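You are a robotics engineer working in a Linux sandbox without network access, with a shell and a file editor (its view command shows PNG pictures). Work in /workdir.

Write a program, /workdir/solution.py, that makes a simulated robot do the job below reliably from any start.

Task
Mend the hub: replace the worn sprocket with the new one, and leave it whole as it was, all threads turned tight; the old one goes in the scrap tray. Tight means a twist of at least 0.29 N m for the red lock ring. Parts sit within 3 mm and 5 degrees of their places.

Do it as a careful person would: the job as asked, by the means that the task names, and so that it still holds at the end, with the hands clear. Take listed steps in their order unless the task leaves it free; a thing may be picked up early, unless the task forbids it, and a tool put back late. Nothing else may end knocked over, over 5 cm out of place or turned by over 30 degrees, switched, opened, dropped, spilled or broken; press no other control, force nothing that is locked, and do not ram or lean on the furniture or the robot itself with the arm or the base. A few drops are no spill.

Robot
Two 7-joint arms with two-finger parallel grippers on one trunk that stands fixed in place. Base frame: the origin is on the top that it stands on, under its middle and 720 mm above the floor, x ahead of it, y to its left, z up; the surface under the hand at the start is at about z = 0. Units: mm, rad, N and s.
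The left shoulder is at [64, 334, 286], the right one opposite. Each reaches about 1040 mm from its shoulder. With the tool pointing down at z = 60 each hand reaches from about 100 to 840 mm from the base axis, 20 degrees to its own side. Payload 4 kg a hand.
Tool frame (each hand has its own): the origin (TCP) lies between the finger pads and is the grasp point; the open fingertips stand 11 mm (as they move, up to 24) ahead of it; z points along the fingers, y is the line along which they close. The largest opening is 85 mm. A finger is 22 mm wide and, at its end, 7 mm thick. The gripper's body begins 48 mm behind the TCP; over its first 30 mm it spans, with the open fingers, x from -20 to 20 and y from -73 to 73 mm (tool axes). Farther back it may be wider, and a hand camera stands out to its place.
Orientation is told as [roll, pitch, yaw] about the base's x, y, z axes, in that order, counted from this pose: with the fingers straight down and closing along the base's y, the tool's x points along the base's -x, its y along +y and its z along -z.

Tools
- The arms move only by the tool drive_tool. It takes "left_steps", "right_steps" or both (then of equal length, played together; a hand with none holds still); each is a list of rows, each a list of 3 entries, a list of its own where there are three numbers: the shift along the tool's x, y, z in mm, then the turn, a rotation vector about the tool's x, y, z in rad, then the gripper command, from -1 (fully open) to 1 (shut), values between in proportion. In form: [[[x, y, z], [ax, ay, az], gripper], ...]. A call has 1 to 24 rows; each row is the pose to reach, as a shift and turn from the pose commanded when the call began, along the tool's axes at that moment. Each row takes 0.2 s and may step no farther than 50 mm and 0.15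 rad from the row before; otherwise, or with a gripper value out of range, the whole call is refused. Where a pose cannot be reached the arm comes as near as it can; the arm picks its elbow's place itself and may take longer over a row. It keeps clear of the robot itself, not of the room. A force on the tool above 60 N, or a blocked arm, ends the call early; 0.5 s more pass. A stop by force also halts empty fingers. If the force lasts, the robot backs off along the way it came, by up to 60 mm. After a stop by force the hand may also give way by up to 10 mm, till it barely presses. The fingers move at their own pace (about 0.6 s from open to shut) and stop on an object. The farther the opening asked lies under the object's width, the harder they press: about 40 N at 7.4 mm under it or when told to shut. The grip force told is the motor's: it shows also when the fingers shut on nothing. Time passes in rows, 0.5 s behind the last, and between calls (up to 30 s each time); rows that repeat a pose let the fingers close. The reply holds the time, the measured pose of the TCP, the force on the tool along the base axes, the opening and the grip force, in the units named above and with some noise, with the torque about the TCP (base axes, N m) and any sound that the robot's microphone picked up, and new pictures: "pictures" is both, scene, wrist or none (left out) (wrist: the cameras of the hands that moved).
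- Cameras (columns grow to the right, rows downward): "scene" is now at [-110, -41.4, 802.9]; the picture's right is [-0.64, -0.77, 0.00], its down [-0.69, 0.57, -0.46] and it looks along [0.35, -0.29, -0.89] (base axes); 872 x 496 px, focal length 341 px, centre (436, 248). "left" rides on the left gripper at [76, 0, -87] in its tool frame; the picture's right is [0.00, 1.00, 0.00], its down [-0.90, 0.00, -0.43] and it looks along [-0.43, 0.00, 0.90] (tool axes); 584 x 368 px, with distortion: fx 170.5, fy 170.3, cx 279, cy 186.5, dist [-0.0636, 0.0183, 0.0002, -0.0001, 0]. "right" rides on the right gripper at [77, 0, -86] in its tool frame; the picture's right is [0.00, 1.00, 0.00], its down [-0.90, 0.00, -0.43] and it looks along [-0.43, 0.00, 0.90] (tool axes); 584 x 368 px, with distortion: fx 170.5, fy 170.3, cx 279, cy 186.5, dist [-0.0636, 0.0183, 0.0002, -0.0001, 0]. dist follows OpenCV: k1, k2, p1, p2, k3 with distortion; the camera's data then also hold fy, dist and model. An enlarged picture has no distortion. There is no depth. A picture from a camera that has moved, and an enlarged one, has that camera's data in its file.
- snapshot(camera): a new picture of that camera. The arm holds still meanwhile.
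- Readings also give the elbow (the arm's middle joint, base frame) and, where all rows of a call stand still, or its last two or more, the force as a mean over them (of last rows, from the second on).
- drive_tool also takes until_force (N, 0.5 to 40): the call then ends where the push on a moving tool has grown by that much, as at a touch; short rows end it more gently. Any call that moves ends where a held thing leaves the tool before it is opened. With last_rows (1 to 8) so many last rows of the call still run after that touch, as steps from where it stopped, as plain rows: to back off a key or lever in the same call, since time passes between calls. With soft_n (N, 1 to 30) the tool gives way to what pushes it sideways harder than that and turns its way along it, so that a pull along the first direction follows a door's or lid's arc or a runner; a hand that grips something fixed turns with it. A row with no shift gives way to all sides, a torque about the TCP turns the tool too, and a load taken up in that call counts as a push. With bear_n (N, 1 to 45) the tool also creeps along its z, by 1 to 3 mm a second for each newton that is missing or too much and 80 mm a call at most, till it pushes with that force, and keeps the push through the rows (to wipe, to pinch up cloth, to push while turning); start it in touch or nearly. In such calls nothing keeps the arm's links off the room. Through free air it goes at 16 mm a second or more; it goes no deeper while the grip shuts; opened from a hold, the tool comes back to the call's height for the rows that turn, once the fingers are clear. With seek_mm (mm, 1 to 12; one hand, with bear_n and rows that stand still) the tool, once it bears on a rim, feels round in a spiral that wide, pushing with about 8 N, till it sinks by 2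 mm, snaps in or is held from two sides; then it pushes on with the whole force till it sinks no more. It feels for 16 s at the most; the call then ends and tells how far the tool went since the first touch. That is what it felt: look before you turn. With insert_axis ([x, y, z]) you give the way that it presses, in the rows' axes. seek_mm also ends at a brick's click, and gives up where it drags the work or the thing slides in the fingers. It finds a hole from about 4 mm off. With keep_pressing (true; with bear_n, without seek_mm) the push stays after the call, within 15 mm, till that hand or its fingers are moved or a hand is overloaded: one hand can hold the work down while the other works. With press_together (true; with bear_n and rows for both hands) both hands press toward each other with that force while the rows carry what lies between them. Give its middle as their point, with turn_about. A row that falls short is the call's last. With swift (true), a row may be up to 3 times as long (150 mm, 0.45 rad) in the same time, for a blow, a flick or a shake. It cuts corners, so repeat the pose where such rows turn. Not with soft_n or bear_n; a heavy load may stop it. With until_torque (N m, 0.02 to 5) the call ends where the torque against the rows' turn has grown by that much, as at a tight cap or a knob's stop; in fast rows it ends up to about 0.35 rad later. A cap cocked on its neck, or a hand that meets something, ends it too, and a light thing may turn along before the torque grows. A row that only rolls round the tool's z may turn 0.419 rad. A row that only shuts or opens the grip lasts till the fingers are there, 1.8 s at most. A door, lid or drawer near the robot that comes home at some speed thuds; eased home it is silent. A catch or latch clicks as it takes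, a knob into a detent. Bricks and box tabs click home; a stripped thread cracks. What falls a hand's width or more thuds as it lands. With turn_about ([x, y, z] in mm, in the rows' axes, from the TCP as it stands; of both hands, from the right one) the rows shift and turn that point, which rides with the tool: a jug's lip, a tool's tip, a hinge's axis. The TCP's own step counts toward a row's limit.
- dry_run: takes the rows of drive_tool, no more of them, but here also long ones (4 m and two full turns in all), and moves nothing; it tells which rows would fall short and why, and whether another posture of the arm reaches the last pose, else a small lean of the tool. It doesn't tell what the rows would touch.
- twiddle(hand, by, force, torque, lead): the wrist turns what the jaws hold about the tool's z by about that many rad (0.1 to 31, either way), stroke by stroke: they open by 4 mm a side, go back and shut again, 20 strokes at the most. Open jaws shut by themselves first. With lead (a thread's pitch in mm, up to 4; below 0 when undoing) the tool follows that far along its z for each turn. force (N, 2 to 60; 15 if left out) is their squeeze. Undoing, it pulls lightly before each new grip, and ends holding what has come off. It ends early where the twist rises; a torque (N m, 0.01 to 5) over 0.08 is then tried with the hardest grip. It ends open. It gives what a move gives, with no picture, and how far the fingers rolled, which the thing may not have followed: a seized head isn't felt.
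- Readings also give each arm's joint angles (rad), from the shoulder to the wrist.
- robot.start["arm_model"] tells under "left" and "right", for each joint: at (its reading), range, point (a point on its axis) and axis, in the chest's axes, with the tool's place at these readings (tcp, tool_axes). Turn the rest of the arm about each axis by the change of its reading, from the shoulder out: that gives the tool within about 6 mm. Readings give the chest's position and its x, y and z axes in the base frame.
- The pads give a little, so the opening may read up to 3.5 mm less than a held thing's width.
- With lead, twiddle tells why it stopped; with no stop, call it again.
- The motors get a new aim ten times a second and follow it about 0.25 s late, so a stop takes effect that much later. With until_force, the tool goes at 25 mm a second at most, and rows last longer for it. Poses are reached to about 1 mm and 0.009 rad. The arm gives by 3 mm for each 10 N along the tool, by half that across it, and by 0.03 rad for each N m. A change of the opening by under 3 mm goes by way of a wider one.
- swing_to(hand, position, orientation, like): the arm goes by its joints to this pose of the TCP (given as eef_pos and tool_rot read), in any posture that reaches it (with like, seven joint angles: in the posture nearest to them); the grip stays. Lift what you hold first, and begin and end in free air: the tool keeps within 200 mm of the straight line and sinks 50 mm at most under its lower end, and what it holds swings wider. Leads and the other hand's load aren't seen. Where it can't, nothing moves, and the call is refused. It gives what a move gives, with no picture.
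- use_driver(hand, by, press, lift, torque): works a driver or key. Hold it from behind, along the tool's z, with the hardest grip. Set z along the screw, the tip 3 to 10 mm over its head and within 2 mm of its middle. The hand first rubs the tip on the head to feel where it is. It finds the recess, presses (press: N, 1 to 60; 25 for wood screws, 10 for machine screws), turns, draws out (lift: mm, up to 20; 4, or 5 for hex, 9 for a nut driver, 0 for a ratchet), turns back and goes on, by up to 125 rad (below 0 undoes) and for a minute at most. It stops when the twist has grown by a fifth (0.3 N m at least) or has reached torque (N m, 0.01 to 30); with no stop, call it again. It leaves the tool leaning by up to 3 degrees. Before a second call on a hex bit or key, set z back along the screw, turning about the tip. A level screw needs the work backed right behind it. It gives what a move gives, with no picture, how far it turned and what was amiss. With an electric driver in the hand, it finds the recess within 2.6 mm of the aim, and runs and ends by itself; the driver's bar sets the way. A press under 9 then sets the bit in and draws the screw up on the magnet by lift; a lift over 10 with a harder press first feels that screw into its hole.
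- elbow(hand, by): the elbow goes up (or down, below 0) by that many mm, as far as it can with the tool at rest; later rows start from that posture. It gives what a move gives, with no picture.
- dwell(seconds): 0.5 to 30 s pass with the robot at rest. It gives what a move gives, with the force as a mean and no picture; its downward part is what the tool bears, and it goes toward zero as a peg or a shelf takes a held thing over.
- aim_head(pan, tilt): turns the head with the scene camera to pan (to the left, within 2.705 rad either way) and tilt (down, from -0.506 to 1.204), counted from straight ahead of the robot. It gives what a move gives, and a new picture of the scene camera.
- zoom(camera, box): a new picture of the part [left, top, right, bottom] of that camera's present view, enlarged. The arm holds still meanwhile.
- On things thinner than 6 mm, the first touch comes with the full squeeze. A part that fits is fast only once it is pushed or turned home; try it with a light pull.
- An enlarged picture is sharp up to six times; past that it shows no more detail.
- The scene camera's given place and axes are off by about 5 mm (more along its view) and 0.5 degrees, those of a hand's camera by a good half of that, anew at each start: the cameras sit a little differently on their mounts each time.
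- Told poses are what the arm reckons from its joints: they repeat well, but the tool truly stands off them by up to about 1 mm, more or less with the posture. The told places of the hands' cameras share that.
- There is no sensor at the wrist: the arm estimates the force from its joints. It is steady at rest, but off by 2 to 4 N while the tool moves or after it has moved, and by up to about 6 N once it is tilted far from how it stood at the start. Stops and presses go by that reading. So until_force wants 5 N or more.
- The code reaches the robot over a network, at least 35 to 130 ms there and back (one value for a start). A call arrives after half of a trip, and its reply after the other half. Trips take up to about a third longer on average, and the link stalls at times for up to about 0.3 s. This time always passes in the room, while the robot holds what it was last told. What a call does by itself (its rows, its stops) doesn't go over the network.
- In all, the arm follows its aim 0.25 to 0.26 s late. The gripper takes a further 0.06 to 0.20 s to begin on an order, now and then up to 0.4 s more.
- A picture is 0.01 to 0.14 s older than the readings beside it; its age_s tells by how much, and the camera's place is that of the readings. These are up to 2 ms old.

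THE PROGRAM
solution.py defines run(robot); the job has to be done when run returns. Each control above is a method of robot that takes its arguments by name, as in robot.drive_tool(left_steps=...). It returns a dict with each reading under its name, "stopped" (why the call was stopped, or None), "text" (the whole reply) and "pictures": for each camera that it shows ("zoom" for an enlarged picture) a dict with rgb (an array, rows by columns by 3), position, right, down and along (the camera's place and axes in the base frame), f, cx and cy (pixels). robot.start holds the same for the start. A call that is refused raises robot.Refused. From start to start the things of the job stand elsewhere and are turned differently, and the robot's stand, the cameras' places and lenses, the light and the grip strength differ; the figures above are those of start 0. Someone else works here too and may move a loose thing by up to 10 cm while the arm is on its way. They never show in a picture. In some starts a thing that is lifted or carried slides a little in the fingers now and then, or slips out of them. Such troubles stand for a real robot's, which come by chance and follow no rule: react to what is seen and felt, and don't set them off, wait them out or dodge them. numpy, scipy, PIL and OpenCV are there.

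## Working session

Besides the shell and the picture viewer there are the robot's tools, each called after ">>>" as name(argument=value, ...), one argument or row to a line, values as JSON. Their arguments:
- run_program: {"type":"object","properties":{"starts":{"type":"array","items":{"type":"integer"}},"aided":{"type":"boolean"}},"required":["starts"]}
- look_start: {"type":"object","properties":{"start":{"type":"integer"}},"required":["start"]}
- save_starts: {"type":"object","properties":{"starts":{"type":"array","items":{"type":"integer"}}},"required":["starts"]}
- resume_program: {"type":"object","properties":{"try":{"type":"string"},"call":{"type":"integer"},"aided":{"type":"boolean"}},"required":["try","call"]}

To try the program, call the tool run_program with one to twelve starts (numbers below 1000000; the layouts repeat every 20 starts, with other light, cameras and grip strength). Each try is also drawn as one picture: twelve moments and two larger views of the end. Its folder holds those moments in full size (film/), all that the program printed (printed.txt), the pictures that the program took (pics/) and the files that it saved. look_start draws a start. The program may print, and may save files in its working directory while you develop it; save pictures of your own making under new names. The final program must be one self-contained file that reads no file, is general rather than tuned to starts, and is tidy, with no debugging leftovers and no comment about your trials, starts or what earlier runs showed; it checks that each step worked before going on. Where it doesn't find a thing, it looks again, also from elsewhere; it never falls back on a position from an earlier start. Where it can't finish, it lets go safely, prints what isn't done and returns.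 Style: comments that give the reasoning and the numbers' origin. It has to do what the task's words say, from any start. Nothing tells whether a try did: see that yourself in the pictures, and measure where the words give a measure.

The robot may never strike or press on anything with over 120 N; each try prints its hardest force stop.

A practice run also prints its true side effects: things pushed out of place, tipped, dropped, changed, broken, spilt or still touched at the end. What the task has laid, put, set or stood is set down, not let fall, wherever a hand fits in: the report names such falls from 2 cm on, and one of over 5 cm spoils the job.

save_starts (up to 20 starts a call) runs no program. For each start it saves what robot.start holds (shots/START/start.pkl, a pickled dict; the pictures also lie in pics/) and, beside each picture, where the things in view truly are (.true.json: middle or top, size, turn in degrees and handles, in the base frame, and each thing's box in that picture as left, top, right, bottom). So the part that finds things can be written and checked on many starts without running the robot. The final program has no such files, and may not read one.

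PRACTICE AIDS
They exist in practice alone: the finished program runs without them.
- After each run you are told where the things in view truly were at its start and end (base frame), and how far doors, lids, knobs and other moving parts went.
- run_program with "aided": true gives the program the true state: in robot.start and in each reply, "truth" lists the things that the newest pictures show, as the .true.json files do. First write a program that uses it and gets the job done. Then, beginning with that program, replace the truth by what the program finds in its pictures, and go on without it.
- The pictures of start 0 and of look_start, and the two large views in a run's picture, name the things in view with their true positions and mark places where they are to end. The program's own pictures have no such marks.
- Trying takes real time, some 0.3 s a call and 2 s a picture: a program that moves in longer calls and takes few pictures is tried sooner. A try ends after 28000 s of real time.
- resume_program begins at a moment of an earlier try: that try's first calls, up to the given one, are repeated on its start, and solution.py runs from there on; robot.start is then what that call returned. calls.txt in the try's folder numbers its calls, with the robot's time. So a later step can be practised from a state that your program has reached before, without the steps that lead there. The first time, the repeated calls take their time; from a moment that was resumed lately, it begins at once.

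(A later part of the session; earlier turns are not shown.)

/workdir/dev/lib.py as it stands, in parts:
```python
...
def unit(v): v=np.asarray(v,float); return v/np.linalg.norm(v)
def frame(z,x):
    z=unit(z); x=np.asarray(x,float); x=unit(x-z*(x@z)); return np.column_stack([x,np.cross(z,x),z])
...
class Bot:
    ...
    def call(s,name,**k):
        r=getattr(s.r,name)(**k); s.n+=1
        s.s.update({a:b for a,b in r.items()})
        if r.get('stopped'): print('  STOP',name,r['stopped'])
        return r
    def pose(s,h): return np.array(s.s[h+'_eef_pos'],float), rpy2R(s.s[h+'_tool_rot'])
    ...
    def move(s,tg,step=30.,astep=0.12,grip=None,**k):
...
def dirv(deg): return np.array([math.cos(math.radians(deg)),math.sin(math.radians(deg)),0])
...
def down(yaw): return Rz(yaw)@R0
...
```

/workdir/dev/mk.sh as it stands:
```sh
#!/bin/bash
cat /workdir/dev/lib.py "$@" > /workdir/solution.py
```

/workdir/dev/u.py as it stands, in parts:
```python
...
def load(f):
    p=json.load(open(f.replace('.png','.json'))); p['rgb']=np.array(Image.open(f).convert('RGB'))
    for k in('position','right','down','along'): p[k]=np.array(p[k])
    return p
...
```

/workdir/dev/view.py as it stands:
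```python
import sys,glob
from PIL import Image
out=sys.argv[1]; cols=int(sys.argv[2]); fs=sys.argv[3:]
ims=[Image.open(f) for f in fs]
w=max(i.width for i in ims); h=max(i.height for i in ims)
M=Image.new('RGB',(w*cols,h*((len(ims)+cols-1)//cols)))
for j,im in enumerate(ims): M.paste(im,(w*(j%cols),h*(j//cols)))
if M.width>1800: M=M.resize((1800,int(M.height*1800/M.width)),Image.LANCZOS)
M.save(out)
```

>>> resume_program(
  try="runs/006_start15",
  call=16,
  aided=true,
)

```text
start 15: the program ran to its end; ended at 175 s after 50 calls; force stops 0; side effects: sp ring is still touched; picture: runs/007_start15/film.png
truly, at the start (base frame, mm): new sprocket middle [332.0, 159.0, 21.0], turned -77.0 degrees; black chain guard middle [260.0, -100.0, 67.0], turned -90.0 degrees; red lock ring middle [260.0, -100.0, 79.0], turned -90.0 degrees; worn sprocket middle [260.0, -100.0, 60.0], turned -90.0 degrees; scrap tray top [290.0, -330.0, 4.0], turned -90.0 degrees; leaflet middle [599.0, -163.0, 133.0], turned -85.0 degrees; sprocket rest middle [332.0, 159.0, 10.0], turned -77.0 degrees; scrap tray middle [290.0, -330.0, 13.0], turned -90.0 degrees
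truly, at the end (base frame, mm): new sprocket middle [332.0, 159.0, 21.0], turned -77.0 degrees; black chain guard middle [260.0, -100.0, 67.0], turned -90.0 degrees; red lock ring middle [260.0, -100.0, 120.0], turned 166.0 degrees; worn sprocket middle [260.0, -100.0, 60.0], turned -90.0 degrees; scrap tray top [290.0, -330.0, 4.0], turned -90.0 degrees; scrap tray middle [290.0, -330.0, 13.0], turned -90.0 degrees; sprocket rest middle [332.0, 159.0, 10.0], turned -77.0 degrees; leaflet middle [599.0, -163.0, 133.0], turned -85.0 degrees
7] [0.002, -0.005, 2.599] F [1.6, -4.7, -6.6] T [0.0, 0.22, -0.02] w 56.0 28.4
     [([260.0, -100.0, 84.0], 116.0, 0, [76.0, 92.0])]
 #20 t=149.1 left [260.1, -99.9, 97.5] [0.002, 0.004, -0.997] F [0.2, -1.2, 1.4] T [0.16, -0.18, 0.0] w 70.0 0.1
gripped #21 t=150.8 left [259.8, -100.0, 97.6] [0.0, 0.003, -0.999] F [-0.1, -2.8, 1.1] T [0.07, -0.11, -0.02] w 55.6 28.0
 #22 t=152.0 left [259.7, -100.0, 97.7] [-0.003, 0.005, -0.096] F [0.5, -5.5, 1.3] T [0.52, 0.2, -0.04] w 55.6 28.3
     [([260.0, -100.0, 85.0], 168.0, 0, [77.0, 93.0])]
 #24 t=153.5 left [259.7, -100.1, 97.8] [-0.002, 0.003, 0.806] F [0.2, -4.2, -1.0] T [0.17, 0.08, -0.07] w 55.6 27.9
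     [([260.0, -100.0, 85.0], -141.0, 0, [77.0, 93.0])]
 #26 t=154.8 left [259.8, -100.1, 98.0] [0.0, 0.005, 1.7] F [-0.9, -2.1, 0.8] T [-0.07, -0.05, -0.01] w 55.6 27.7
     [([260.0, -100.0, 85.0], -90.0, 0, [77.0, 93.0])]
 #28 t=156.2 left [260.1, -99.9, 98.5] [-0.004, -0.002, 2.604] F [1.1, -2.3, -1.0] T [0.19, 0.19, 0.08] w 55.6 27.9
     [([260.0, -100.0, 86.0], -38.0, 0, [77.0, 94.0])]
pull #30 t=157.4 left [260.2, -99.9, 101.2] [-0.002, -0.002, 2.601] F [0.3, -1.1, -0.6] T [0.09, 0.07, -0.01] w 55.6 27.4
     [([260.0, -100.0, 88.0], -38.0, 0, [80.0, 96.0])]
 #35 t=163.8 left [260.0, -99.6, 99.0] [0.003, 0.007, -0.996] F [-0.2, -2.4, 0.4] T [0.3, -0.07, -0.03] w 70.8 0.2
gripped #36 t=165.5 left [259.7, -99.6, 98.7] [0.003, 0.007, -0.996] F [1.0, -2.2, 1.2] T [0.29, 0.07, 0.04] w 54.8 22.4
 #37 t=166.8 left [259.0, -100.0, 98.8] [0.004, 0.004, -0.093] F [1.9, -1.2, -0.1] T [0.11, 0.03, 0.07] w 54.8 22.2
     [([260.0, -100.0, 85.0], 13.0, 0, [77.0, 93.0])]
 #39 t=168.1 left [259.4, -100.2, 99.0] [0.004, -0.002, 0.803] F [1.5, -1.7, 0.9] T [0.03, 0.15, -0.09] w 54.8 22.0
     [([260.0, -100.0, 85.0], 64.0, 0, [77.0, 94.0])]
 #41 t=169.9 left [259.5, -100.3, 99.2] [0.0, -0.004, 1.705] F [1.4, -3.7, 0.1] T [0.38, 0.03, -0.01] w 54.4 17.2
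     [([260.0, -100.0, 86.0], 115.0, 0, [77.0, 94.0])]
 #43 t=171.3 left [259.4, -100.3, 99.5] [-0.002, -0.002, 2.604] F [1.3, 0.1, -0.2] T [0.03, 0.04, 0.03] w 54.4 17.2
     [([260.0, -100.0, 86.0], 166.0, 0, [78.0, 94.0])]
pull #45 t=172.5 left [259.5, -99.9, 103.1] [-0.002, -0.002, 2.603] F [0.6, -0.7, -1.3] T [0.14, 0.18, -0.03] w 54.4 17.1
     [([260.0, -100.0, 89.0], 166.0, 0, [81.0, 98.0])]
 #47 t=175.1 left [259.5, -99.7, 133.1] [-0.002, -0.002, 2.603] F [0.2, -0.6, -1.4] T [0.01, 0.03, -0.13] w 54.4 16.5
     [([260.0, -100.0, 120.0], 166.0, 0, [111.0, 128.0])]
```

```bash
cd /workdir; D=$(ls -d runs/* | tail -1); cut -c1-420 $D/printed.txt
```

```text
[1.244, 0.618, 0.182, 1.742, -0.171, 0.771, -0.956]
 #5 t=134.3 left [260.1, -100.1, 97.9] [0.004, 0.006, -0.995] F [0.4, -1.0, -0.8] T [0.0, 0.09, -0.07] w 70.0 0.1
[0.607, 0.838, -0.897, 1.679, 0.754, 1.016, 2.367]
gripped #6 t=136.1 left [259.7, -100.3, 97.9] [0.002, 0.006, -0.995] F [-0.6, -3.9, -0.1] T [0.18, -0.06, -0.01] w 56.0 28.0
 #7 t=137.3 left [259.7, -100.3, 98.0] [0.0, 0.001, -0.096] F [-1.4, -2.4, 0.6] T [-0.13, 0.02, -0.12] w 56.0 28.4
     [([260.0, -100.0, 84.0], -38.0, 0, [76.0, 92.0])]
 #9 t=138.6 left [259.7, -100.3, 98.1] [0.002, 0.005, 0.805] F [-0.1, -2.3, 2.4] T [-0.41, 0.01, -0.07] w 56.0 28.3
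     [([260.0, -100.0, 84.0], 14.0, 0, [76.0, 92.0])]
 #11 t=139.9 left [259.8, -100.3, 98.3] [0.002, -0.002, 1.709] F [0.0, -3.8, -1.1] T [-0.07, 0.11, -0.08] w 56.0 28.0
     [([260.0, -100.0, 84.0], 66.0, 0, [76.0, 92.0])]
 #13 t=141.5 left [260.0, -100.0, 98.7] [0.002, -0.005, 2.6] F [-0.2, -0.9, 1.1] T [0.01, 0.12, -0.05] w 56.0 27.9
     [([260.0, -100.0, 84.0], 117.0, 0, [76.0, 92.0])]
pull #15 t=142.7 left [260.0, -100.0, 98.7] [0.002, -0.005, 2.599] F [1.6, -4.7, -6.6] T [0.0, 0.22, -0.02] w 56.0 28.4
     [([260.0, -100.0, 84.0], 116.0, 0, [76.0, 92.0])]
 #20 t=149.1 left [260.1, -99.9, 97.5] [0.002, 0.004, -0.997] F [0.2, -1.2, 1.4] T [0.16, -0.18, 0.0] w 70.0 0.1
gripped #21 t=150.8 left [259.8, -100.0, 97.6] [0.0, 0.003, -0.999] F [-0.1, -2.8, 1.1] T [0.07, -0.11, -0.02] w 55.6 28.0
 #22 t=152.0 left [259.7, -100.0, 97.7] [-0.003, 0.005, -0.096] F [0.5, -5.5, 1.3] T [0.52, 0.2, -0.04] w 55.6 28.3
     [([260.0, -100.0, 85.0], 168.0, 0, [77.0, 93.0])]
 #24 t=153.5 left [259.7, -100.1, 97.8] [-0.002, 0.003, 0.806] F [0.2, -4.2, -1.0] T [0.17, 0.08, -0.07] w 55.6 27.9
     [([260.0, -100.0, 85.0], -141.0, 0, [77.0, 93.0])]
 #26 t=154.8 left [259.8, -100.1, 98.0] [0.0, 0.005, 1.7] F [-0.9, -2.1, 0.8] T [-0.07, -0.05, -0.01] w 55.6 27.7
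     [([260.0, -100.0, 85.0], -90.0, 0, [77.0, 93.0])]
 #28 t=156.2 left [260.1, -99.9, 98.5] [-0.004, -0.002, 2.604] F [1.1, -2.3, -1.0] T [0.19, 0.19, 0.08] w 55.6 27.9
     [([260.0, -100.0, 86.0], -38.0, 0, [77.0, 94.0])]
pull #30 t=157.4 left [260.2, -99.9, 101.2] [-0.002, -0.002, 2.601] F [0.3, -1.1, -0.6] T [0.09, 0.07, -0.01] w 55.6 27.4
     [([260.0, -100.0, 88.0], -38.0, 0, [80.0, 96.0])]
 #35 t=163.8 left [260.0, -99.6, 99.0] [0.003, 0.007, -0.996] F [-0.2, -2.4, 0.4] T [0.3, -0.07, -0.03] w 70.8 0.2
gripped #36 t=165.5 left [259.7, -99.6, 98.7] [0.003, 0.007, -0.996] F [1.0, -2.2, 1.2] T [0.29, 0.07, 0.04] w 54.8 22.4
 #37 t=166.8 left [259.0, -100.0, 98.8] [0.004, 0.004, -0.093] F [1.9, -1.2, -0.1] T [0.11, 0.03, 0.07] w 54.8 22.2
     [([260.0, -100.0, 85.0], 13.0, 0, [77.0, 93.0])]
 #39 t=168.1 left [259.4, -100.2, 99.0] [0.004, -0.002, 0.803] F [1.5, -1.7, 0.9] T [0.03, 0.15, -0.09] w 54.8 22.0
     [([260.0, -100.0, 85.0], 64.0, 0, [77.0, 94.0])]
 #41 t=169.9 left [259.5, -100.3, 99.2] [0.0, -0.004, 1.705] F [1.4, -3.7, 0.1] T [0.38, 0.03, -0.01] w 54.4 17.2
     [([260.0, -100.0, 86.0], 115.0, 0, [77.0, 94.0])]
 #43 t=171.3 left [259.4, -100.3, 99.5] [-0.002, -0.002, 2.604] F [1.3, 0.1, -0.2] T [0.03, 0.04, 0.03] w 54.4 17.2
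     [([260.0, -100.0, 86.0], 166.0, 0, [78.0, 94.0])]
pull #45 t=172.5 left [259.5, -99.9, 103.1] [-0.002, -0.002, 2.603] F [0.6, -0.7, -1.3] T [0.14, 0.18, -0.03] w 54.4 17.1
     [([260.0, -100.0, 89.0], 166.0, 0, [81.0, 98.0])]
 #47 t=175.1 left [259.5, -99.7, 133.1] [-0.002, -0.002, 2.603] F [0.2, -0.6, -1.4] T [0.01, 0.03, -0.13] w 54.4 16.5
     [([260.0, -100.0, 120.0], 166.0, 0, [111.0, 128.0])]
```

```bash
cd /workdir/dev; cat >> lib.py <<'EOF'
SH={'left':np.array([60,330,286.]),'right':np.array([60,-330,286.])}
def wedge(deg,a=45):
    a=math.radians(a); d=dirv(deg); return frame(d*math.sin(a)-Z*math.cos(a),d)
def dry(b,h,poses):
    p0,Q=b.pose(h)
    rows=[[(Q.T@(np.array(p)-p0)).tolist(),Rot.from_matrix(Q.T@R).as_rotvec().tolist(),b.g[h]] for p,R in poses]
    try: r=b.r.dry_run(**{h+'_steps':rows})
    except b.r.Refused as e: print('refused',e); return
    print({k:v for k,v in r.items() if k!='truth'})
EOF
cat > e5.py <<'EOF'
import time
def run(robot):
    b=Bot(robot)
    T={t['name']:t for t in robot.start['truth'] if 'centre' in t}
    H=np.array(T['red lock ring']['centre']); H[2]=0
    tg={}
    for h in SH:
        p,R=b.pose(h); v=p-SH[h]; v[2]=0
        q=SH[h]+unit(v)*260; q[2]=450; tg[h]=(q,R)
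    b.move(tg,step=50)
    print(b.s['text'])
    az=math.atan2(H[1],H[0]+100)
    for pan in (az,az+0.7,az-0.7):
        r=b.call('aim_head',pan=pan,tilt=1.0); print(r['time'])
    b.call('snapshot',camera='left'); b.call('snapshot',camera='right')
    for h in SH:
      for deg in (-150,-90,30):
        t=time.time()
        dry(b,h,[(H+Z*200,down(-1.5 if h=='left' else 1.5)),(H+Z*200-dirv(deg)*40,wedge(deg)),(H+Z*80-dirv(deg)*40,wedge(deg))])
        print(h,deg,time.time()-t)
EOF
./mk.sh e5.py
```

```text
(no output)
```

>>> run_program(
  starts=[4,5,6,12],
  aided=true,
)

```text
start 4: the program ran to its end; ended at 8 s after 12 calls; force stops 0; side effects: none; picture: runs/008_start4/film.png
truly, at the start (base frame, mm): new sprocket middle [347.0, 142.0, 21.0], turned -93.0 degrees; black chain guard middle [260.0, 0.0, 67.0], turned -90.0 degrees; red lock ring middle [260.0, 0.0, 79.0], turned -90.0 degrees; worn sprocket middle [260.0, 0.0, 60.0], turned -90.0 degrees; scrap tray top [290.0, -230.0, 4.0], turned -90.0 degrees; leaflet middle [552.0, 122.0, 133.0], turned -93.0 degrees; sprocket rest middle [347.0, 142.0, 10.0], turned -93.0 degrees; scrap tray middle [290.0, -230.0, 13.0], turned -90.0 degrees
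truly, at the end (base frame, mm): new sprocket middle [347.0, 142.0, 21.0], turned -93.0 degrees; black chain guard middle [260.0, 0.0, 67.0], turned -90.0 degrees; red lock ring middle [260.0, 0.0, 79.0], turned -90.0 degrees; worn sprocket middle [260.0, 0.0, 60.0], turned -90.0 degrees; scrap tray top [290.0, -230.0, 4.0], turned -90.0 degrees; scrap tray middle [290.0, -230.0, 13.0], turned -90.0 degrees
ould fall short: row 1, 2 (row 1: joint 1 at its end (1 is at the shoulder); short by 53.0 mm and 0.244 rad; another posture of the arm reaches the last pose)', 'left hand would fall short': 'row 1, 2 (row 1: joint 1 at its end (1 is at the shoulder); short by 53.0 mm and 0.244 rad; another posture of the arm reaches the last pose)', 'pictures': {}}
left -150 0.675511360168457
{'stopped': None, 'text': 'left hand would fall short: row 1, 2, 3 (row 1: joint 1 at its end (1 is at the shoulder); short by 53.0 mm and 0.244 rad; no clear posture reaches the last pose from here; it does with the tool turned by [-0.192, 0.122, -0.14] rad about the base axes)', 'left hand would fall short': 'row 1, 2, 3 (row 1: joint 1 at its end (1 is at the shoulder); short by 53.0 mm and 0.244 rad; no clear posture reaches the last pose from here; it does with the tool turned by [-0.192, 0.122, -0.14] rad about the base axes)', 'pictures': {}}
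left -90 0.6648643016815186
{'stopped': None, 'text': 'left hand would fall short: row 1, 2, 3 (row 1: joint 1 at its end (1 is at the shoulder); short by 53.0 mm and 0.244 rad; another posture of the arm reaches the last pose)', 'left hand would fall short': 'row 1, 2, 3 (row 1: joint 1 at its end (1 is at the shoulder); short by 53.0 mm and 0.244 rad; another posture of the arm reaches the last pose)', 'pictures': {}}
left 30 0.44280314445495605
{'stopped': None, 'text': 'every row is in reach', 'every row is in reach': '', 'pictures': {}}
right -150 0.22995400428771973
{'stopped': None, 'text': 'right hand would fall short: row 2, 3 (row 2: the arm would meet the other arm; short by 25.0 mm and 0.524 rad; another posture of the arm reaches the last pose)', 'right hand would fall short': 'row 2, 3 (row 2: the arm would meet the other arm; short by 25.0 mm and 0.524 rad; another posture of the arm reaches the last pose)', 'pictures': {}}
right -90 0.5698165893554688
{'stopped': None, 'text': 'right hand would fall short: row 2, 3 (row 2: joint 4 at its end (1 is at the shoulder); short by 14.0 mm and 1.274 rad; no clear posture reaches the last pose from here; it does with the tool turned by [-0.017, -0.227, -0.14] rad about the base axes)', 'right hand would fall short': 'row 2, 3 (row 2: joint 4 at its end (1 is at the shoulder); short by 14.0 mm and 1.274 rad; no clear posture reaches the last pose from here; it does with the tool turned by [-0.017, -0.227, -0.14] rad about the base axes)', 'pictures': {}}
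right 30 1.0342249870300293

start 5: the program ran to its end; ended at 7 s after 12 calls; force stops 0; side effects: none; picture: runs/008_start5/film.png
truly, at the start (base frame, mm): new sprocket middle [374.0, 547.0, 21.0], turned -156.0 degrees; black chain guard middle [290.0, 346.0, 67.0], turned -135.0 degrees; red lock ring middle [290.0, 346.0, 79.0], turned -135.0 degrees; worn sprocket middle [290.0, 346.0, 60.0], turned -135.0 degrees; scrap tray top [148.0, 163.0, 4.0], turned -135.0 degrees; leaflet middle [539.0, 255.0, 133.0], turned -134.0 degrees; scrap tray middle [148.0, 163.0, 13.0], turned -135.0 degrees; sprocket rest middle [374.0, 547.0, 10.0], turned -156.0 degrees
truly, at the end (base frame, mm): new sprocket middle [374.0, 547.0, 21.0], turned -156.0 degrees; black chain guard middle [290.0, 346.0, 67.0], turned -135.0 degrees; red lock ring middle [290.0, 346.0, 79.0], turned -135.0 degrees; worn sprocket middle [290.0, 346.0, 60.0], turned -135.0 degrees; scrap tray top [148.0, 163.0, 4.0], turned -135.0 degrees

right_gripper_force: 0.0
right_joint angles: [0.799, -0.12, -0.065, 1.513, -0.009, 1.745, 2.276]
right_elbow: [28.0, -370.1, 703.9]
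left joints allow a turn about the tool's z of: [6.283, -0.175]
right joints allow a turn about the tool's z of: [5.411, -0.698]
chest position: [0.1, 0.0, 285.8]
chest axes: [[1.0, 0.0, 0.0], [0.0, 1.0, 0.0], [0.0, 0.0, 1.0]]
head pan, tilt: [0.485, 1.1]
3.3
4.8
6.8
{'stopped': None, 'text': 'every row is in reach', 'every row is in reach': '', 'pictures': {}}
left -150 0.2503018379211426
{'stopped': None, 'text': 'every row is in reach', 'every row is in reach': '', 'pictures': {}}
left -90 0.2736029624938965
{'stopped': None, 'text': 'left hand would fall short: row 2, 3 (row 2: joint 4 at its end (1 is at the shoulder); short by 19.0 mm and 0.646 rad; no clear posture reaches the last pose from here; it does with the tool turned by [0.314, 0.192, 0.367] rad about the base axes)', 'left hand would fall short': 'row 2, 3 (row 2: joint 4 at its end (1 is at the shoulder); short by 19.0 mm and 0.646 rad; no clear posture reaches the last pose from here; it does with the tool turned by [0.314, 0.192, 0.367] rad about the base axes)', 'pictures': {}}
left 30 0.5411944389343262
{'stopped': None, 'text': 'right hand would fall short: row 1, 2, 3 (row 1: joint 7 at its end (1 is at the shoulder); short by 43.0 mm and 0.122 rad; no clear posture reaches the last pose from here)', 'right hand would fall short': 'row 1, 2, 3 (row 1: joint 7 at its end (1 is at the shoulder); short by 43.0 mm and 0.122 rad; no clear posture reaches the last pose from here)', 'pictures': {}}
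right -150 0.5938057899475098
{'stopped': None, 'text': 'right hand would fall short: row 1, 2, 3 (row 1: joint 7 at its end (1 is at the shoulder); short by 43.0 mm and 0.122 rad; no clear posture reaches the last pose from here)', 'right hand would fall short': 'row 1, 2, 3 (row 1: joint 7 at its end (1 is at the shoulder); short by 43.0 mm and 0.122 rad; no clear posture reaches the last pose from here)', 'pictures': {}}
right -90 0.5109641551971436
{'stopped': None, 'text': 'right hand would fall short: row 1, 2 (row 1: joint 7 at its end (1 is at the shoulder); short by 43.0 mm and 0.122 rad; another posture of the arm reaches the last pose)', 'right hand would fall short': 'row 1, 2 (row 1: joint 7 at its end (1 is at the shoulder); short by 43.0 mm and 0.122 rad; another posture of the arm reaches the last pose)', 'pictures': {}}
right 30 1.0237555503845215

start 6: the program ran to its end; ended at 7 s after 12 calls; force stops 0; side effects: none; picture: runs/008_start6/film.png
truly, at the start (base frame, mm): new sprocket middle [842.0, 31.0, 21.0], turned 164.0 degrees; black chain guard middle [600.0, 140.0, 67.0], turned -180.0 degrees; red lock ring middle [600.0, 140.0, 79.0], turned -180.0 degrees; worn sprocket middle [600.0, 140.0, 60.0], turned -180.0 degrees; scrap tray top [370.0, 110.0, 4.0], turned -180.0 degrees; scrap tray middle [370.0, 110.0, 13.0], turned -180.0 degrees; leaflet middle [680.0, -265.0, 133.0], turned -169.0 degrees
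truly, at the end (base frame, mm): new sprocket middle [842.0, 31.0, 21.0], turned 164.0 degrees; black chain guard middle [600.0, 140.0, 67.0], turned -180.0 degrees; red lock ring middle [600.0, 140.0, 79.0], turned -180.0 degrees; worn sprocket middle [600.0, 140.0, 60.0], turned -180.0 degrees; scrap tray top [370.0, 110.0, 4.0], turned -180.0 degrees
.192, 0.367] rad about the base axes)', 'left hand would fall short': 'row 1, 2, 3 (row 1: joint 6, 7 at its end (1 is at the shoulder); short by 89.0 mm and 0.332 rad; no clear posture reaches the last pose from here; it does with the tool turned by [-0.314, -0.192, 0.367] rad about the base axes)', 'pictures': {}}
left -150 0.6263055801391602
{'stopped': None, 'text': 'left hand would fall short: row 1, 2 (row 1: joint 6, 7 at its end (1 is at the shoulder); short by 89.0 mm and 0.332 rad; another posture of the arm reaches the last pose)', 'left hand would fall short': 'row 1, 2 (row 1: joint 6, 7 at its end (1 is at the shoulder); short by 89.0 mm and 0.332 rad; another posture of the arm reaches the last pose)', 'pictures': {}}
left -90 0.5965902805328369
{'stopped': None, 'text': 'left hand would fall short: row 1, 2, 3 (row 1: joint 6, 7 at its end (1 is at the shoulder); short by 89.0 mm and 0.332 rad; another posture of the arm reaches the last pose)', 'left hand would fall short': 'row 1, 2, 3 (row 1: joint 6, 7 at its end (1 is at the shoulder); short by 89.0 mm and 0.332 rad; another posture of the arm reaches the last pose)', 'pictures': {}}
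left 30 0.5012722015380859
{'stopped': None, 'text': 'right hand would fall short: row 1, 2, 3 (row 1: joint 6, 7 at its end (1 is at the shoulder); short by 116.0 mm and 0.349 rad; no clear posture reaches the last pose from here)', 'right hand would fall short': 'row 1, 2, 3 (row 1: joint 6, 7 at its end (1 is at the shoulder); short by 116.0 mm and 0.349 rad; no clear posture reaches the last pose from here)', 'pictures': {}}
right -150 0.6033830642700195
{'stopped': None, 'text': 'right hand would fall short: row 1, 2, 3 (row 1: joint 6, 7 at its end (1 is at the shoulder); short by 116.0 mm and 0.349 rad; no clear posture reaches the last pose from here)', 'right hand would fall short': 'row 1, 2, 3 (row 1: joint 6, 7 at its end (1 is at the shoulder); short by 116.0 mm and 0.349 rad; no clear posture reaches the last pose from here)', 'pictures': {}}
right -90 0.46927428245544434
{'stopped': None, 'text': 'right hand would fall short: row 1, 2 (row 1: joint 6, 7 at its end (1 is at the shoulder); short by 116.0 mm and 0.349 rad; another posture of the arm reaches the last pose)', 'right hand would fall short': 'row 1, 2 (row 1: joint 6, 7 at its end (1 is at the shoulder); short by 116.0 mm and 0.349 rad; another posture of the arm reaches the last pose)', 'pictures': {}}
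right 30 0.5460848808288574

start 12: the program ran to its end; ended at 9 s after 12 calls; force stops 0; side effects: none; picture: runs/008_start12/film.png
truly, at the start (base frame, mm): new sprocket middle [162.0, 81.0, 21.0], turned -104.0 degrees; black chain guard middle [210.0, -150.0, 67.0], turned -90.0 degrees; red lock ring middle [210.0, -150.0, 79.0], turned -90.0 degrees; worn sprocket middle [210.0, -150.0, 60.0], turned -90.0 degrees; scrap tray top [240.0, -380.0, 4.0], turned -90.0 degrees; leaflet middle [532.0, -246.0, 133.0], turned -97.0 degrees; scrap tray middle [240.0, -380.0, 13.0], turned -90.0 degrees
truly, at the end (base frame, mm): new sprocket middle [162.0, 81.0, 21.0], turned -104.0 degrees; black chain guard middle [210.0, -150.0, 67.0], turned -90.0 degrees; red lock ring middle [210.0, -150.0, 79.0], turned -90.0 degrees; worn sprocket middle [210.0, -150.0, 60.0], turned -90.0 degrees; scrap tray top [240.0, -380.0, 4.0], turned -90.0 degrees
.5, 450.3]
right_tool_rot: [-0.002, -0.002, 0.0]
right_force: [1.0, 0.0, 0.4]
right_wrist_torque: [0.18, 0.04, -0.07]
right_gripper_width: 85.3
right_gripper_force: 0.1
right_joint angles: [0.661, -0.215, 0.768, 1.529, 0.152, 1.765, -3.018]
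right_elbow: [-2.9, -388.0, 698.0]
left joints allow a turn about the tool's z of: [0.698, -5.585]
right joints allow a turn about the tool's z of: [0.0, -6.283]
chest position: [0.2, -0.2, 285.9]
chest axes: [[1.0, 0.0, 0.0], [0.0, 1.0, 0.0], [0.0, 0.0, 1.0]]
head pan, tilt: [-0.588, 1.119]
3.8
5.4
7.5
{'stopped': None, 'text': 'every row is in reach', 'every row is in reach': '', 'pictures': {}}
left -150 0.37619590759277344
{'stopped': None, 'text': 'every row is in reach', 'every row is in reach': '', 'pictures': {}}
left -90 0.35744261741638184
{'stopped': None, 'text': 'left hand would fall short: row 2, 3 (row 2: joint 6, 7 at its end (1 is at the shoulder); short by 19.0 mm and 0.681 rad; no clear posture reaches the last pose from here; it does with the tool turned by [-0.017, -0.227, -0.122] rad about the base axes)', 'left hand would fall short': 'row 2, 3 (row 2: joint 6, 7 at its end (1 is at the shoulder); short by 19.0 mm and 0.681 rad; no clear posture reaches the last pose from here; it does with the tool turned by [-0.017, -0.227, -0.122] rad about the base axes)', 'pictures': {}}
left 30 0.821098804473877
{'stopped': None, 'text': 'every row is in reach', 'every row is in reach': '', 'pictures': {}}
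right -150 0.3351166248321533
{'stopped': None, 'text': 'right hand would fall short: row 2, 3 (row 2: the arm would meet the other arm; short by 8.0 mm and 0.157 rad; another posture of the arm reaches the last pose)', 'right hand would fall short': 'row 2, 3 (row 2: the arm would meet the other arm; short by 8.0 mm and 0.157 rad; another posture of the arm reaches the last pose)', 'pictures': {}}
right -90 0.8642685413360596
{'stopped': None, 'text': 'right hand would fall short: row 2, 3 (row 2: joint 4, 7 at its end (1 is at the shoulder); short by 21.0 mm and 2.164 rad; no clear posture reaches the last pose from here; it does with the tool turned by [-0.314, -0.192, -0.367] rad about the base axes)', 'right hand would fall short': 'row 2, 3 (row 2: joint 4, 7 at its end (1 is at the shoulder); short by 21.0 mm and 2.164 rad; no clear posture reaches the last pose from here; it does with the tool turned by [-0.314, -0.192, -0.367] rad about the base axes)', 'pictures': {}}
right 30 1.0081238746643066
```

```bash
cd /workdir; ls -d runs/*; ls -l --time-style=full-iso runs/*/film.png | tail -4;  cut -c1-600 runs/*_start4/printed.txt; python3 dev/view.py /tmp/a.png 3 runs/0{08,09,10,11}*/pics/00[1-9]_scene.png
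```

```text
runs/002_start2
runs/003_start15
runs/004_start15
runs/005_start15
runs/006_start15
runs/007_start15
runs/008_start12
runs/008_start4
runs/008_start5
runs/008_start6
-rw-r--r-- 1 agent agent 1135195 1970-01-01 00:00:00.000000000 +0000 runs/008_start12/film.png
-rw-r--r-- 1 agent agent 1151832 1970-01-01 00:00:00.000000000 +0000 runs/008_start4/film.png
-rw-r--r-- 1 agent agent 1121246 1970-01-01 00:00:00.000000000 +0000 runs/008_start5/film.png
-rw-r--r-- 1 agent agent 1088225 1970-01-01 00:00:00.000000000 +0000 runs/008_start6/film.png
time: 2.1
left_eef_pos: [298.5, 227.3, 449.9]
left_tool_rot: [0.0, -0.002, 0.0]
left_force: [2.0, 1.1, -1.5]
left_wrist_torque: [-0.17, 0.32, -0.13]
left_gripper_width: 85.0
left_gripper_force: 0.0
left_joint angles: [-0.269, -0.129, -0.545, 1.497, -0.068, 1.752, 2.857]
left_elbow: [3.1, 321.0, 703.0]
right_eef_pos: [313.6, -272.6, 450.3]
right_tool_rot: [0.002, -0.005, -0.002]
right_force: [0.0, 1.3, -0.9]
right_wrist_torque: [-0.14, 0.03, -0.12]
right_gripper_width: 85.0
right_gripper_force: 0.0
right_joint angles: [-1.41, 0.311, -2.065, 1.489, 0.281, 1.789, 2.529]
right_elbow: [65.0, -454.1, 688.0]
left joints allow a turn about the tool's z of: [0.175, -6.283]
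right joints allow a turn about the tool's z of: [5.934, -1.047]
chest position: [-0.1, 0.1, 286.0]
chest axes: [[1.0, 0.0, 0.0], [0.0, 1.0, 0.0], [0.0, 0.0, 1.0]]
head pan, tilt: [-0.398, 1.201]
3.5
5.1
7.2
{'stopped': None, 'text': 'left hand would fall short: row 1, 2 (row 1: joint 1 at its end (1 is at the shoulder); short by 53.0 mm and 0.244 rad; another posture of the arm reaches the last pose)', 'left hand would fall short': 'row 1, 2 (row 1: joint 1 at its end (1 is at the shoulder); short by 53.0 mm and 0.244 rad; another posture of the arm reaches the last pose)', 'pictures': {}}
left -150 0.675511360168457
{'stopped': None, 'text': 'left hand would fall short: row 1, 2, 3 (row 1: joint 1 at its end (1 is at the shoulder); short by 53.0 mm and 0.244 rad; no clear posture reaches the last pose from here; it does with the tool turned by [-0.192, 0.122, -0.14] rad about the base axes)', 'left hand would fall short': 'row 1, 2, 3 (row 1: joint 1 at its end (1 is at the shoulder); short by 53.0 mm and 0.244 rad; no clear posture reaches the last pose from here; it does with the tool turned by [-0.192, 0.122, -0.14] rad about the base axes)', 'pictures': {}}
left -90 0.6648643016815186
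{'stopped': None, 'text': 'left hand would fall short: row 1, 2, 3 (row 1: joint 1 at its end (1 is at the shoulder); short by 53.0 mm and 0.244 rad; another posture of the arm reaches the last pose)', 'left hand would fall short': 'row 1, 2, 3 (row 1: joint 1 at its end (1 is at the shoulder); short by 53.0 mm and 0.244 rad; another posture of the arm reaches the last pose)', 'pictures': {}}
left 30 0.44280314445495605
{'stopped': None, 'text': 'every row is in reach', 'every row is in reach': '', 'pictures': {}}
right -150 0.22995400428771973
{'stopped': None, 'text': 'right hand would fall short: row 2, 3 (row 2: the arm would meet the other arm; short by 25.0 mm and 0.524 rad; another posture of the arm reaches the last pose)', 'right hand would fall short': 'row 2, 3 (row 2: the arm would meet the other arm; short by 25.0 mm and 0.524 rad; another posture of the arm reaches the last pose)', 'pictures': {}}
right -90 0.5698165893554688
{'stopped': None, 'text': 'right hand would fall short: row 2, 3 (row 2: joint 4 at its end (1 is at the shoulder); short by 14.0 mm and 1.274 rad; no clear posture reaches the last pose from here; it does with the tool turned by [-0.017, -0.227, -0.14] rad about the base axes)', 'right hand would fall short': 'row 2, 3 (row 2: joint 4 at its end (1 is at the shoulder); short by 14.0 mm and 1.274 rad; no clear posture reaches the last pose from here; it does with the tool turned by [-0.017, -0.227, -0.14] rad about the base axes)', 'pictures': {}}
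right 30 1.0342249870300293Traceback (most recent call last):
  File "/workdir/dev/view.py", line 4, in <module>
    ims=[Image.open(f) for f in fs]
         ~~~~~~~~~~^^^
    fp = builtins.open(filename, "rb")
FileNotFoundError: [Errno 2] No such file or directory: 'runs/009*/pics/00[1-9]_scene.png'
```

View /tmp/a.png

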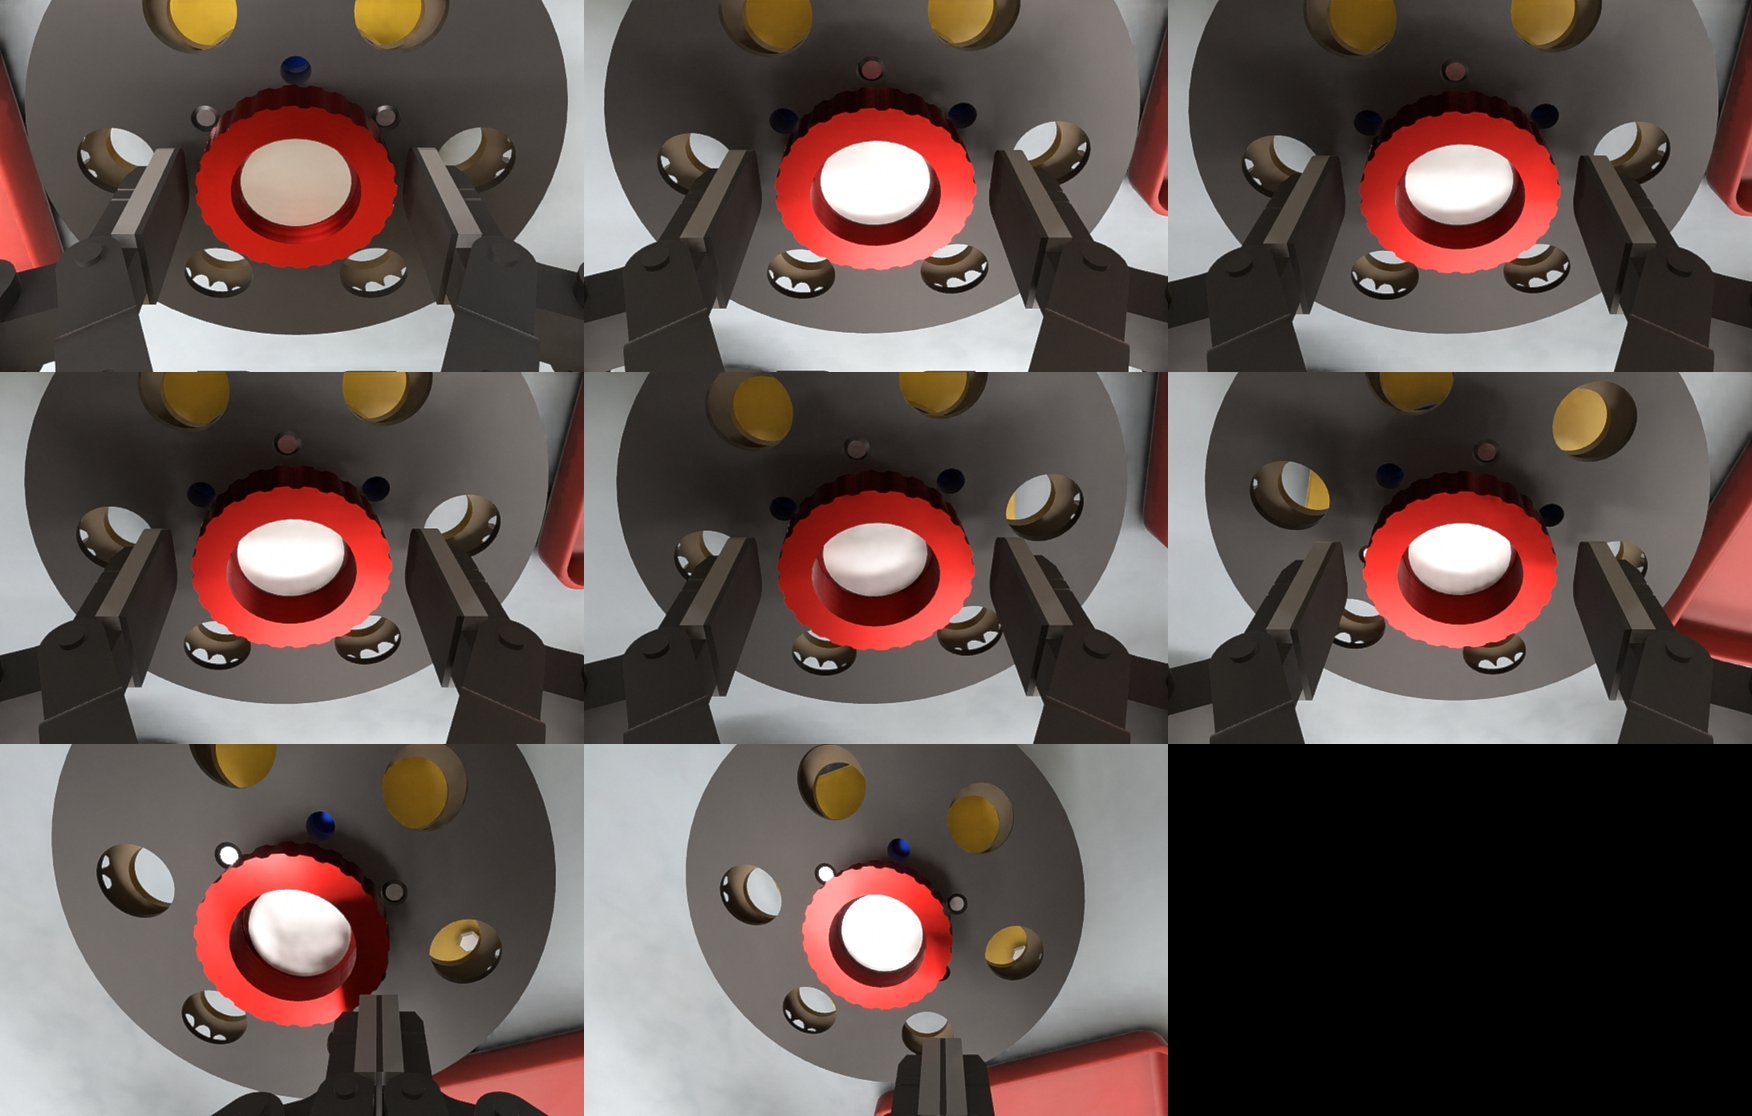

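```bash
cd /workdir; sed -i 's/^ims=/import os\nif os.path.exists(out): os.remove(out)\nims=/' dev/view.py; python3 dev/view.py /tmp/a.png 3 runs/008*/pics/00[1-9]_scene.png; grep -h "joint angles\|elbow" runs/008_start{5,6}/printed.txt;  python3 -c "
import pickle
for i in range(20):
    s=pickle.load(open(f'shots/{i}/start.pkl','rb'))
    print(i,s['left_joint angles'],s['right_joint angles'])
"
```

```text
left_joint angles: [0.405, -0.178, 0.641, 1.527, 0.108, 1.756, -2.892]
left_elbow: [-2.2, 363.7, 701.0]
right_joint angles: [0.799, -0.12, -0.065, 1.513, -0.009, 1.745, 2.276]
right_elbow: [28.0, -370.1, 703.9]
left_joint angles: [-0.656, -0.15, -0.724, 1.492, -0.099, 1.758, 3.063]
left_elbow: [2.8, 294.9, 700.9]
right_joint angles: [0.291, -0.119, -0.288, 1.504, -0.035, 1.747, 2.555]
right_elbow: [12.1, -350.0, 702.9]
0 [0.803, 0.634, 0.065, 0.726, -0.04, 1.782, 2.382] [-0.058, 0.503, 0.696, 1.333, -0.318, 1.417, -2.402]
1 [0.321, 0.304, 0.703, 1.449, -0.194, 1.461, -2.761] [0.632, 0.3, -0.154, 1.489, 0.047, 1.354, 2.351]
2 [0.686, 0.522, -0.019, 0.922, 0.009, 1.698, 2.44] [-0.522, 0.396, 0.248, 1.457, -0.099, 1.302, -2.365]
3 [-0.223, 0.215, -0.688, 1.63, 0.14, 1.347, 2.658] [0.281, 0.134, -0.386, 1.494, 0.051, 1.524, 2.477]
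4 [-0.086, 0.265, -0.642, 1.501, 0.159, 1.429, 2.58] [-0.457, 0.565, -1.159, 1.433, 0.517, 1.473, 2.45]
5 [0.269, 0.175, 0.831, 1.545, -0.129, 1.48, -2.574] [0.862, 0.482, -0.03, 1.407, 0.014, 1.251, 2.248]
6 [-0.654, 0.178, -1.086, 1.543, 0.159, 1.517, 2.71] [0.372, 0.178, -0.337, 1.501, 0.059, 1.475, 2.433]
7 [-0.382, 0.215, -0.867, 1.569, 0.162, 1.435, 2.646] [0.356, 0.175, -0.344, 1.543, 0.059, 1.435, 2.438]
8 [0.756, 0.56, 0.065, 0.855, -0.035, 1.726, 2.435] [0.098, 0.489, 0.766, 1.405, -0.339, 1.382, -2.47]
9 [0.702, 0.351, 1.119, 1.41, -0.314, 1.571, -2.751] [0.489, 0.208, -0.241, 1.429, 0.049, 1.511, 2.412]
10 [-0.789, 0.55, -1.363, 1.62, 0.545, 1.421, 2.512] [0.19, 0.407, -0.508, 1.461, 0.201, 1.325, 2.429]
11 [0.021, 0.194, -0.415, 1.555, 0.079, 1.41, 2.7] [0.36, 0.187, -0.356, 1.538, 0.065, 1.429, 2.424]
12 [0.757, 0.578, 0.047, 0.826, -0.026, 1.74, 2.421] [0.503, 0.253, 1.115, 1.557, -0.227, 1.473, -2.519]
13 [0.445, 0.497, 1.1, 1.342, -0.44, 1.559, -2.536] [0.456, 0.431, -0.262, 1.147, 0.108, 1.576, 2.447]
14 [0.499, 0.471, -0.264, 1.086, 0.119, 1.599, 2.412] [2.077, -0.761, 1.372, 1.803, 0.745, 1.536, 2.332]
15 [0.323, 0.403, -0.361, 1.379, 0.141, 1.386, 2.459] [0.401, 0.541, 0.918, 1.388, -0.428, 1.417, -2.63]
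16 [0.396, -0.035, -0.08, 1.672, -0.003, 1.506, 2.665] [0.211, 0.354, -0.44, 1.386, 0.15, 1.433, 2.492]
17 [2.265, -0.733, 1.382, 1.564, 0.726, 1.7, 2.313] [0.775, 0.304, 0.01, 1.26, -0.003, 1.576, 2.375]
18 [0.579, 0.443, -0.086, 1.054, 0.037, 1.648, 2.491] [0.728, 0.309, 1.18, 1.648, -0.29, 1.381, -2.651]
19 [0.698, 0.496, 0.038, 1.021, -0.019, 1.625, 2.477] [0.609, 0.265, 1.147, 1.599, -0.244, 1.435, -2.583]
```

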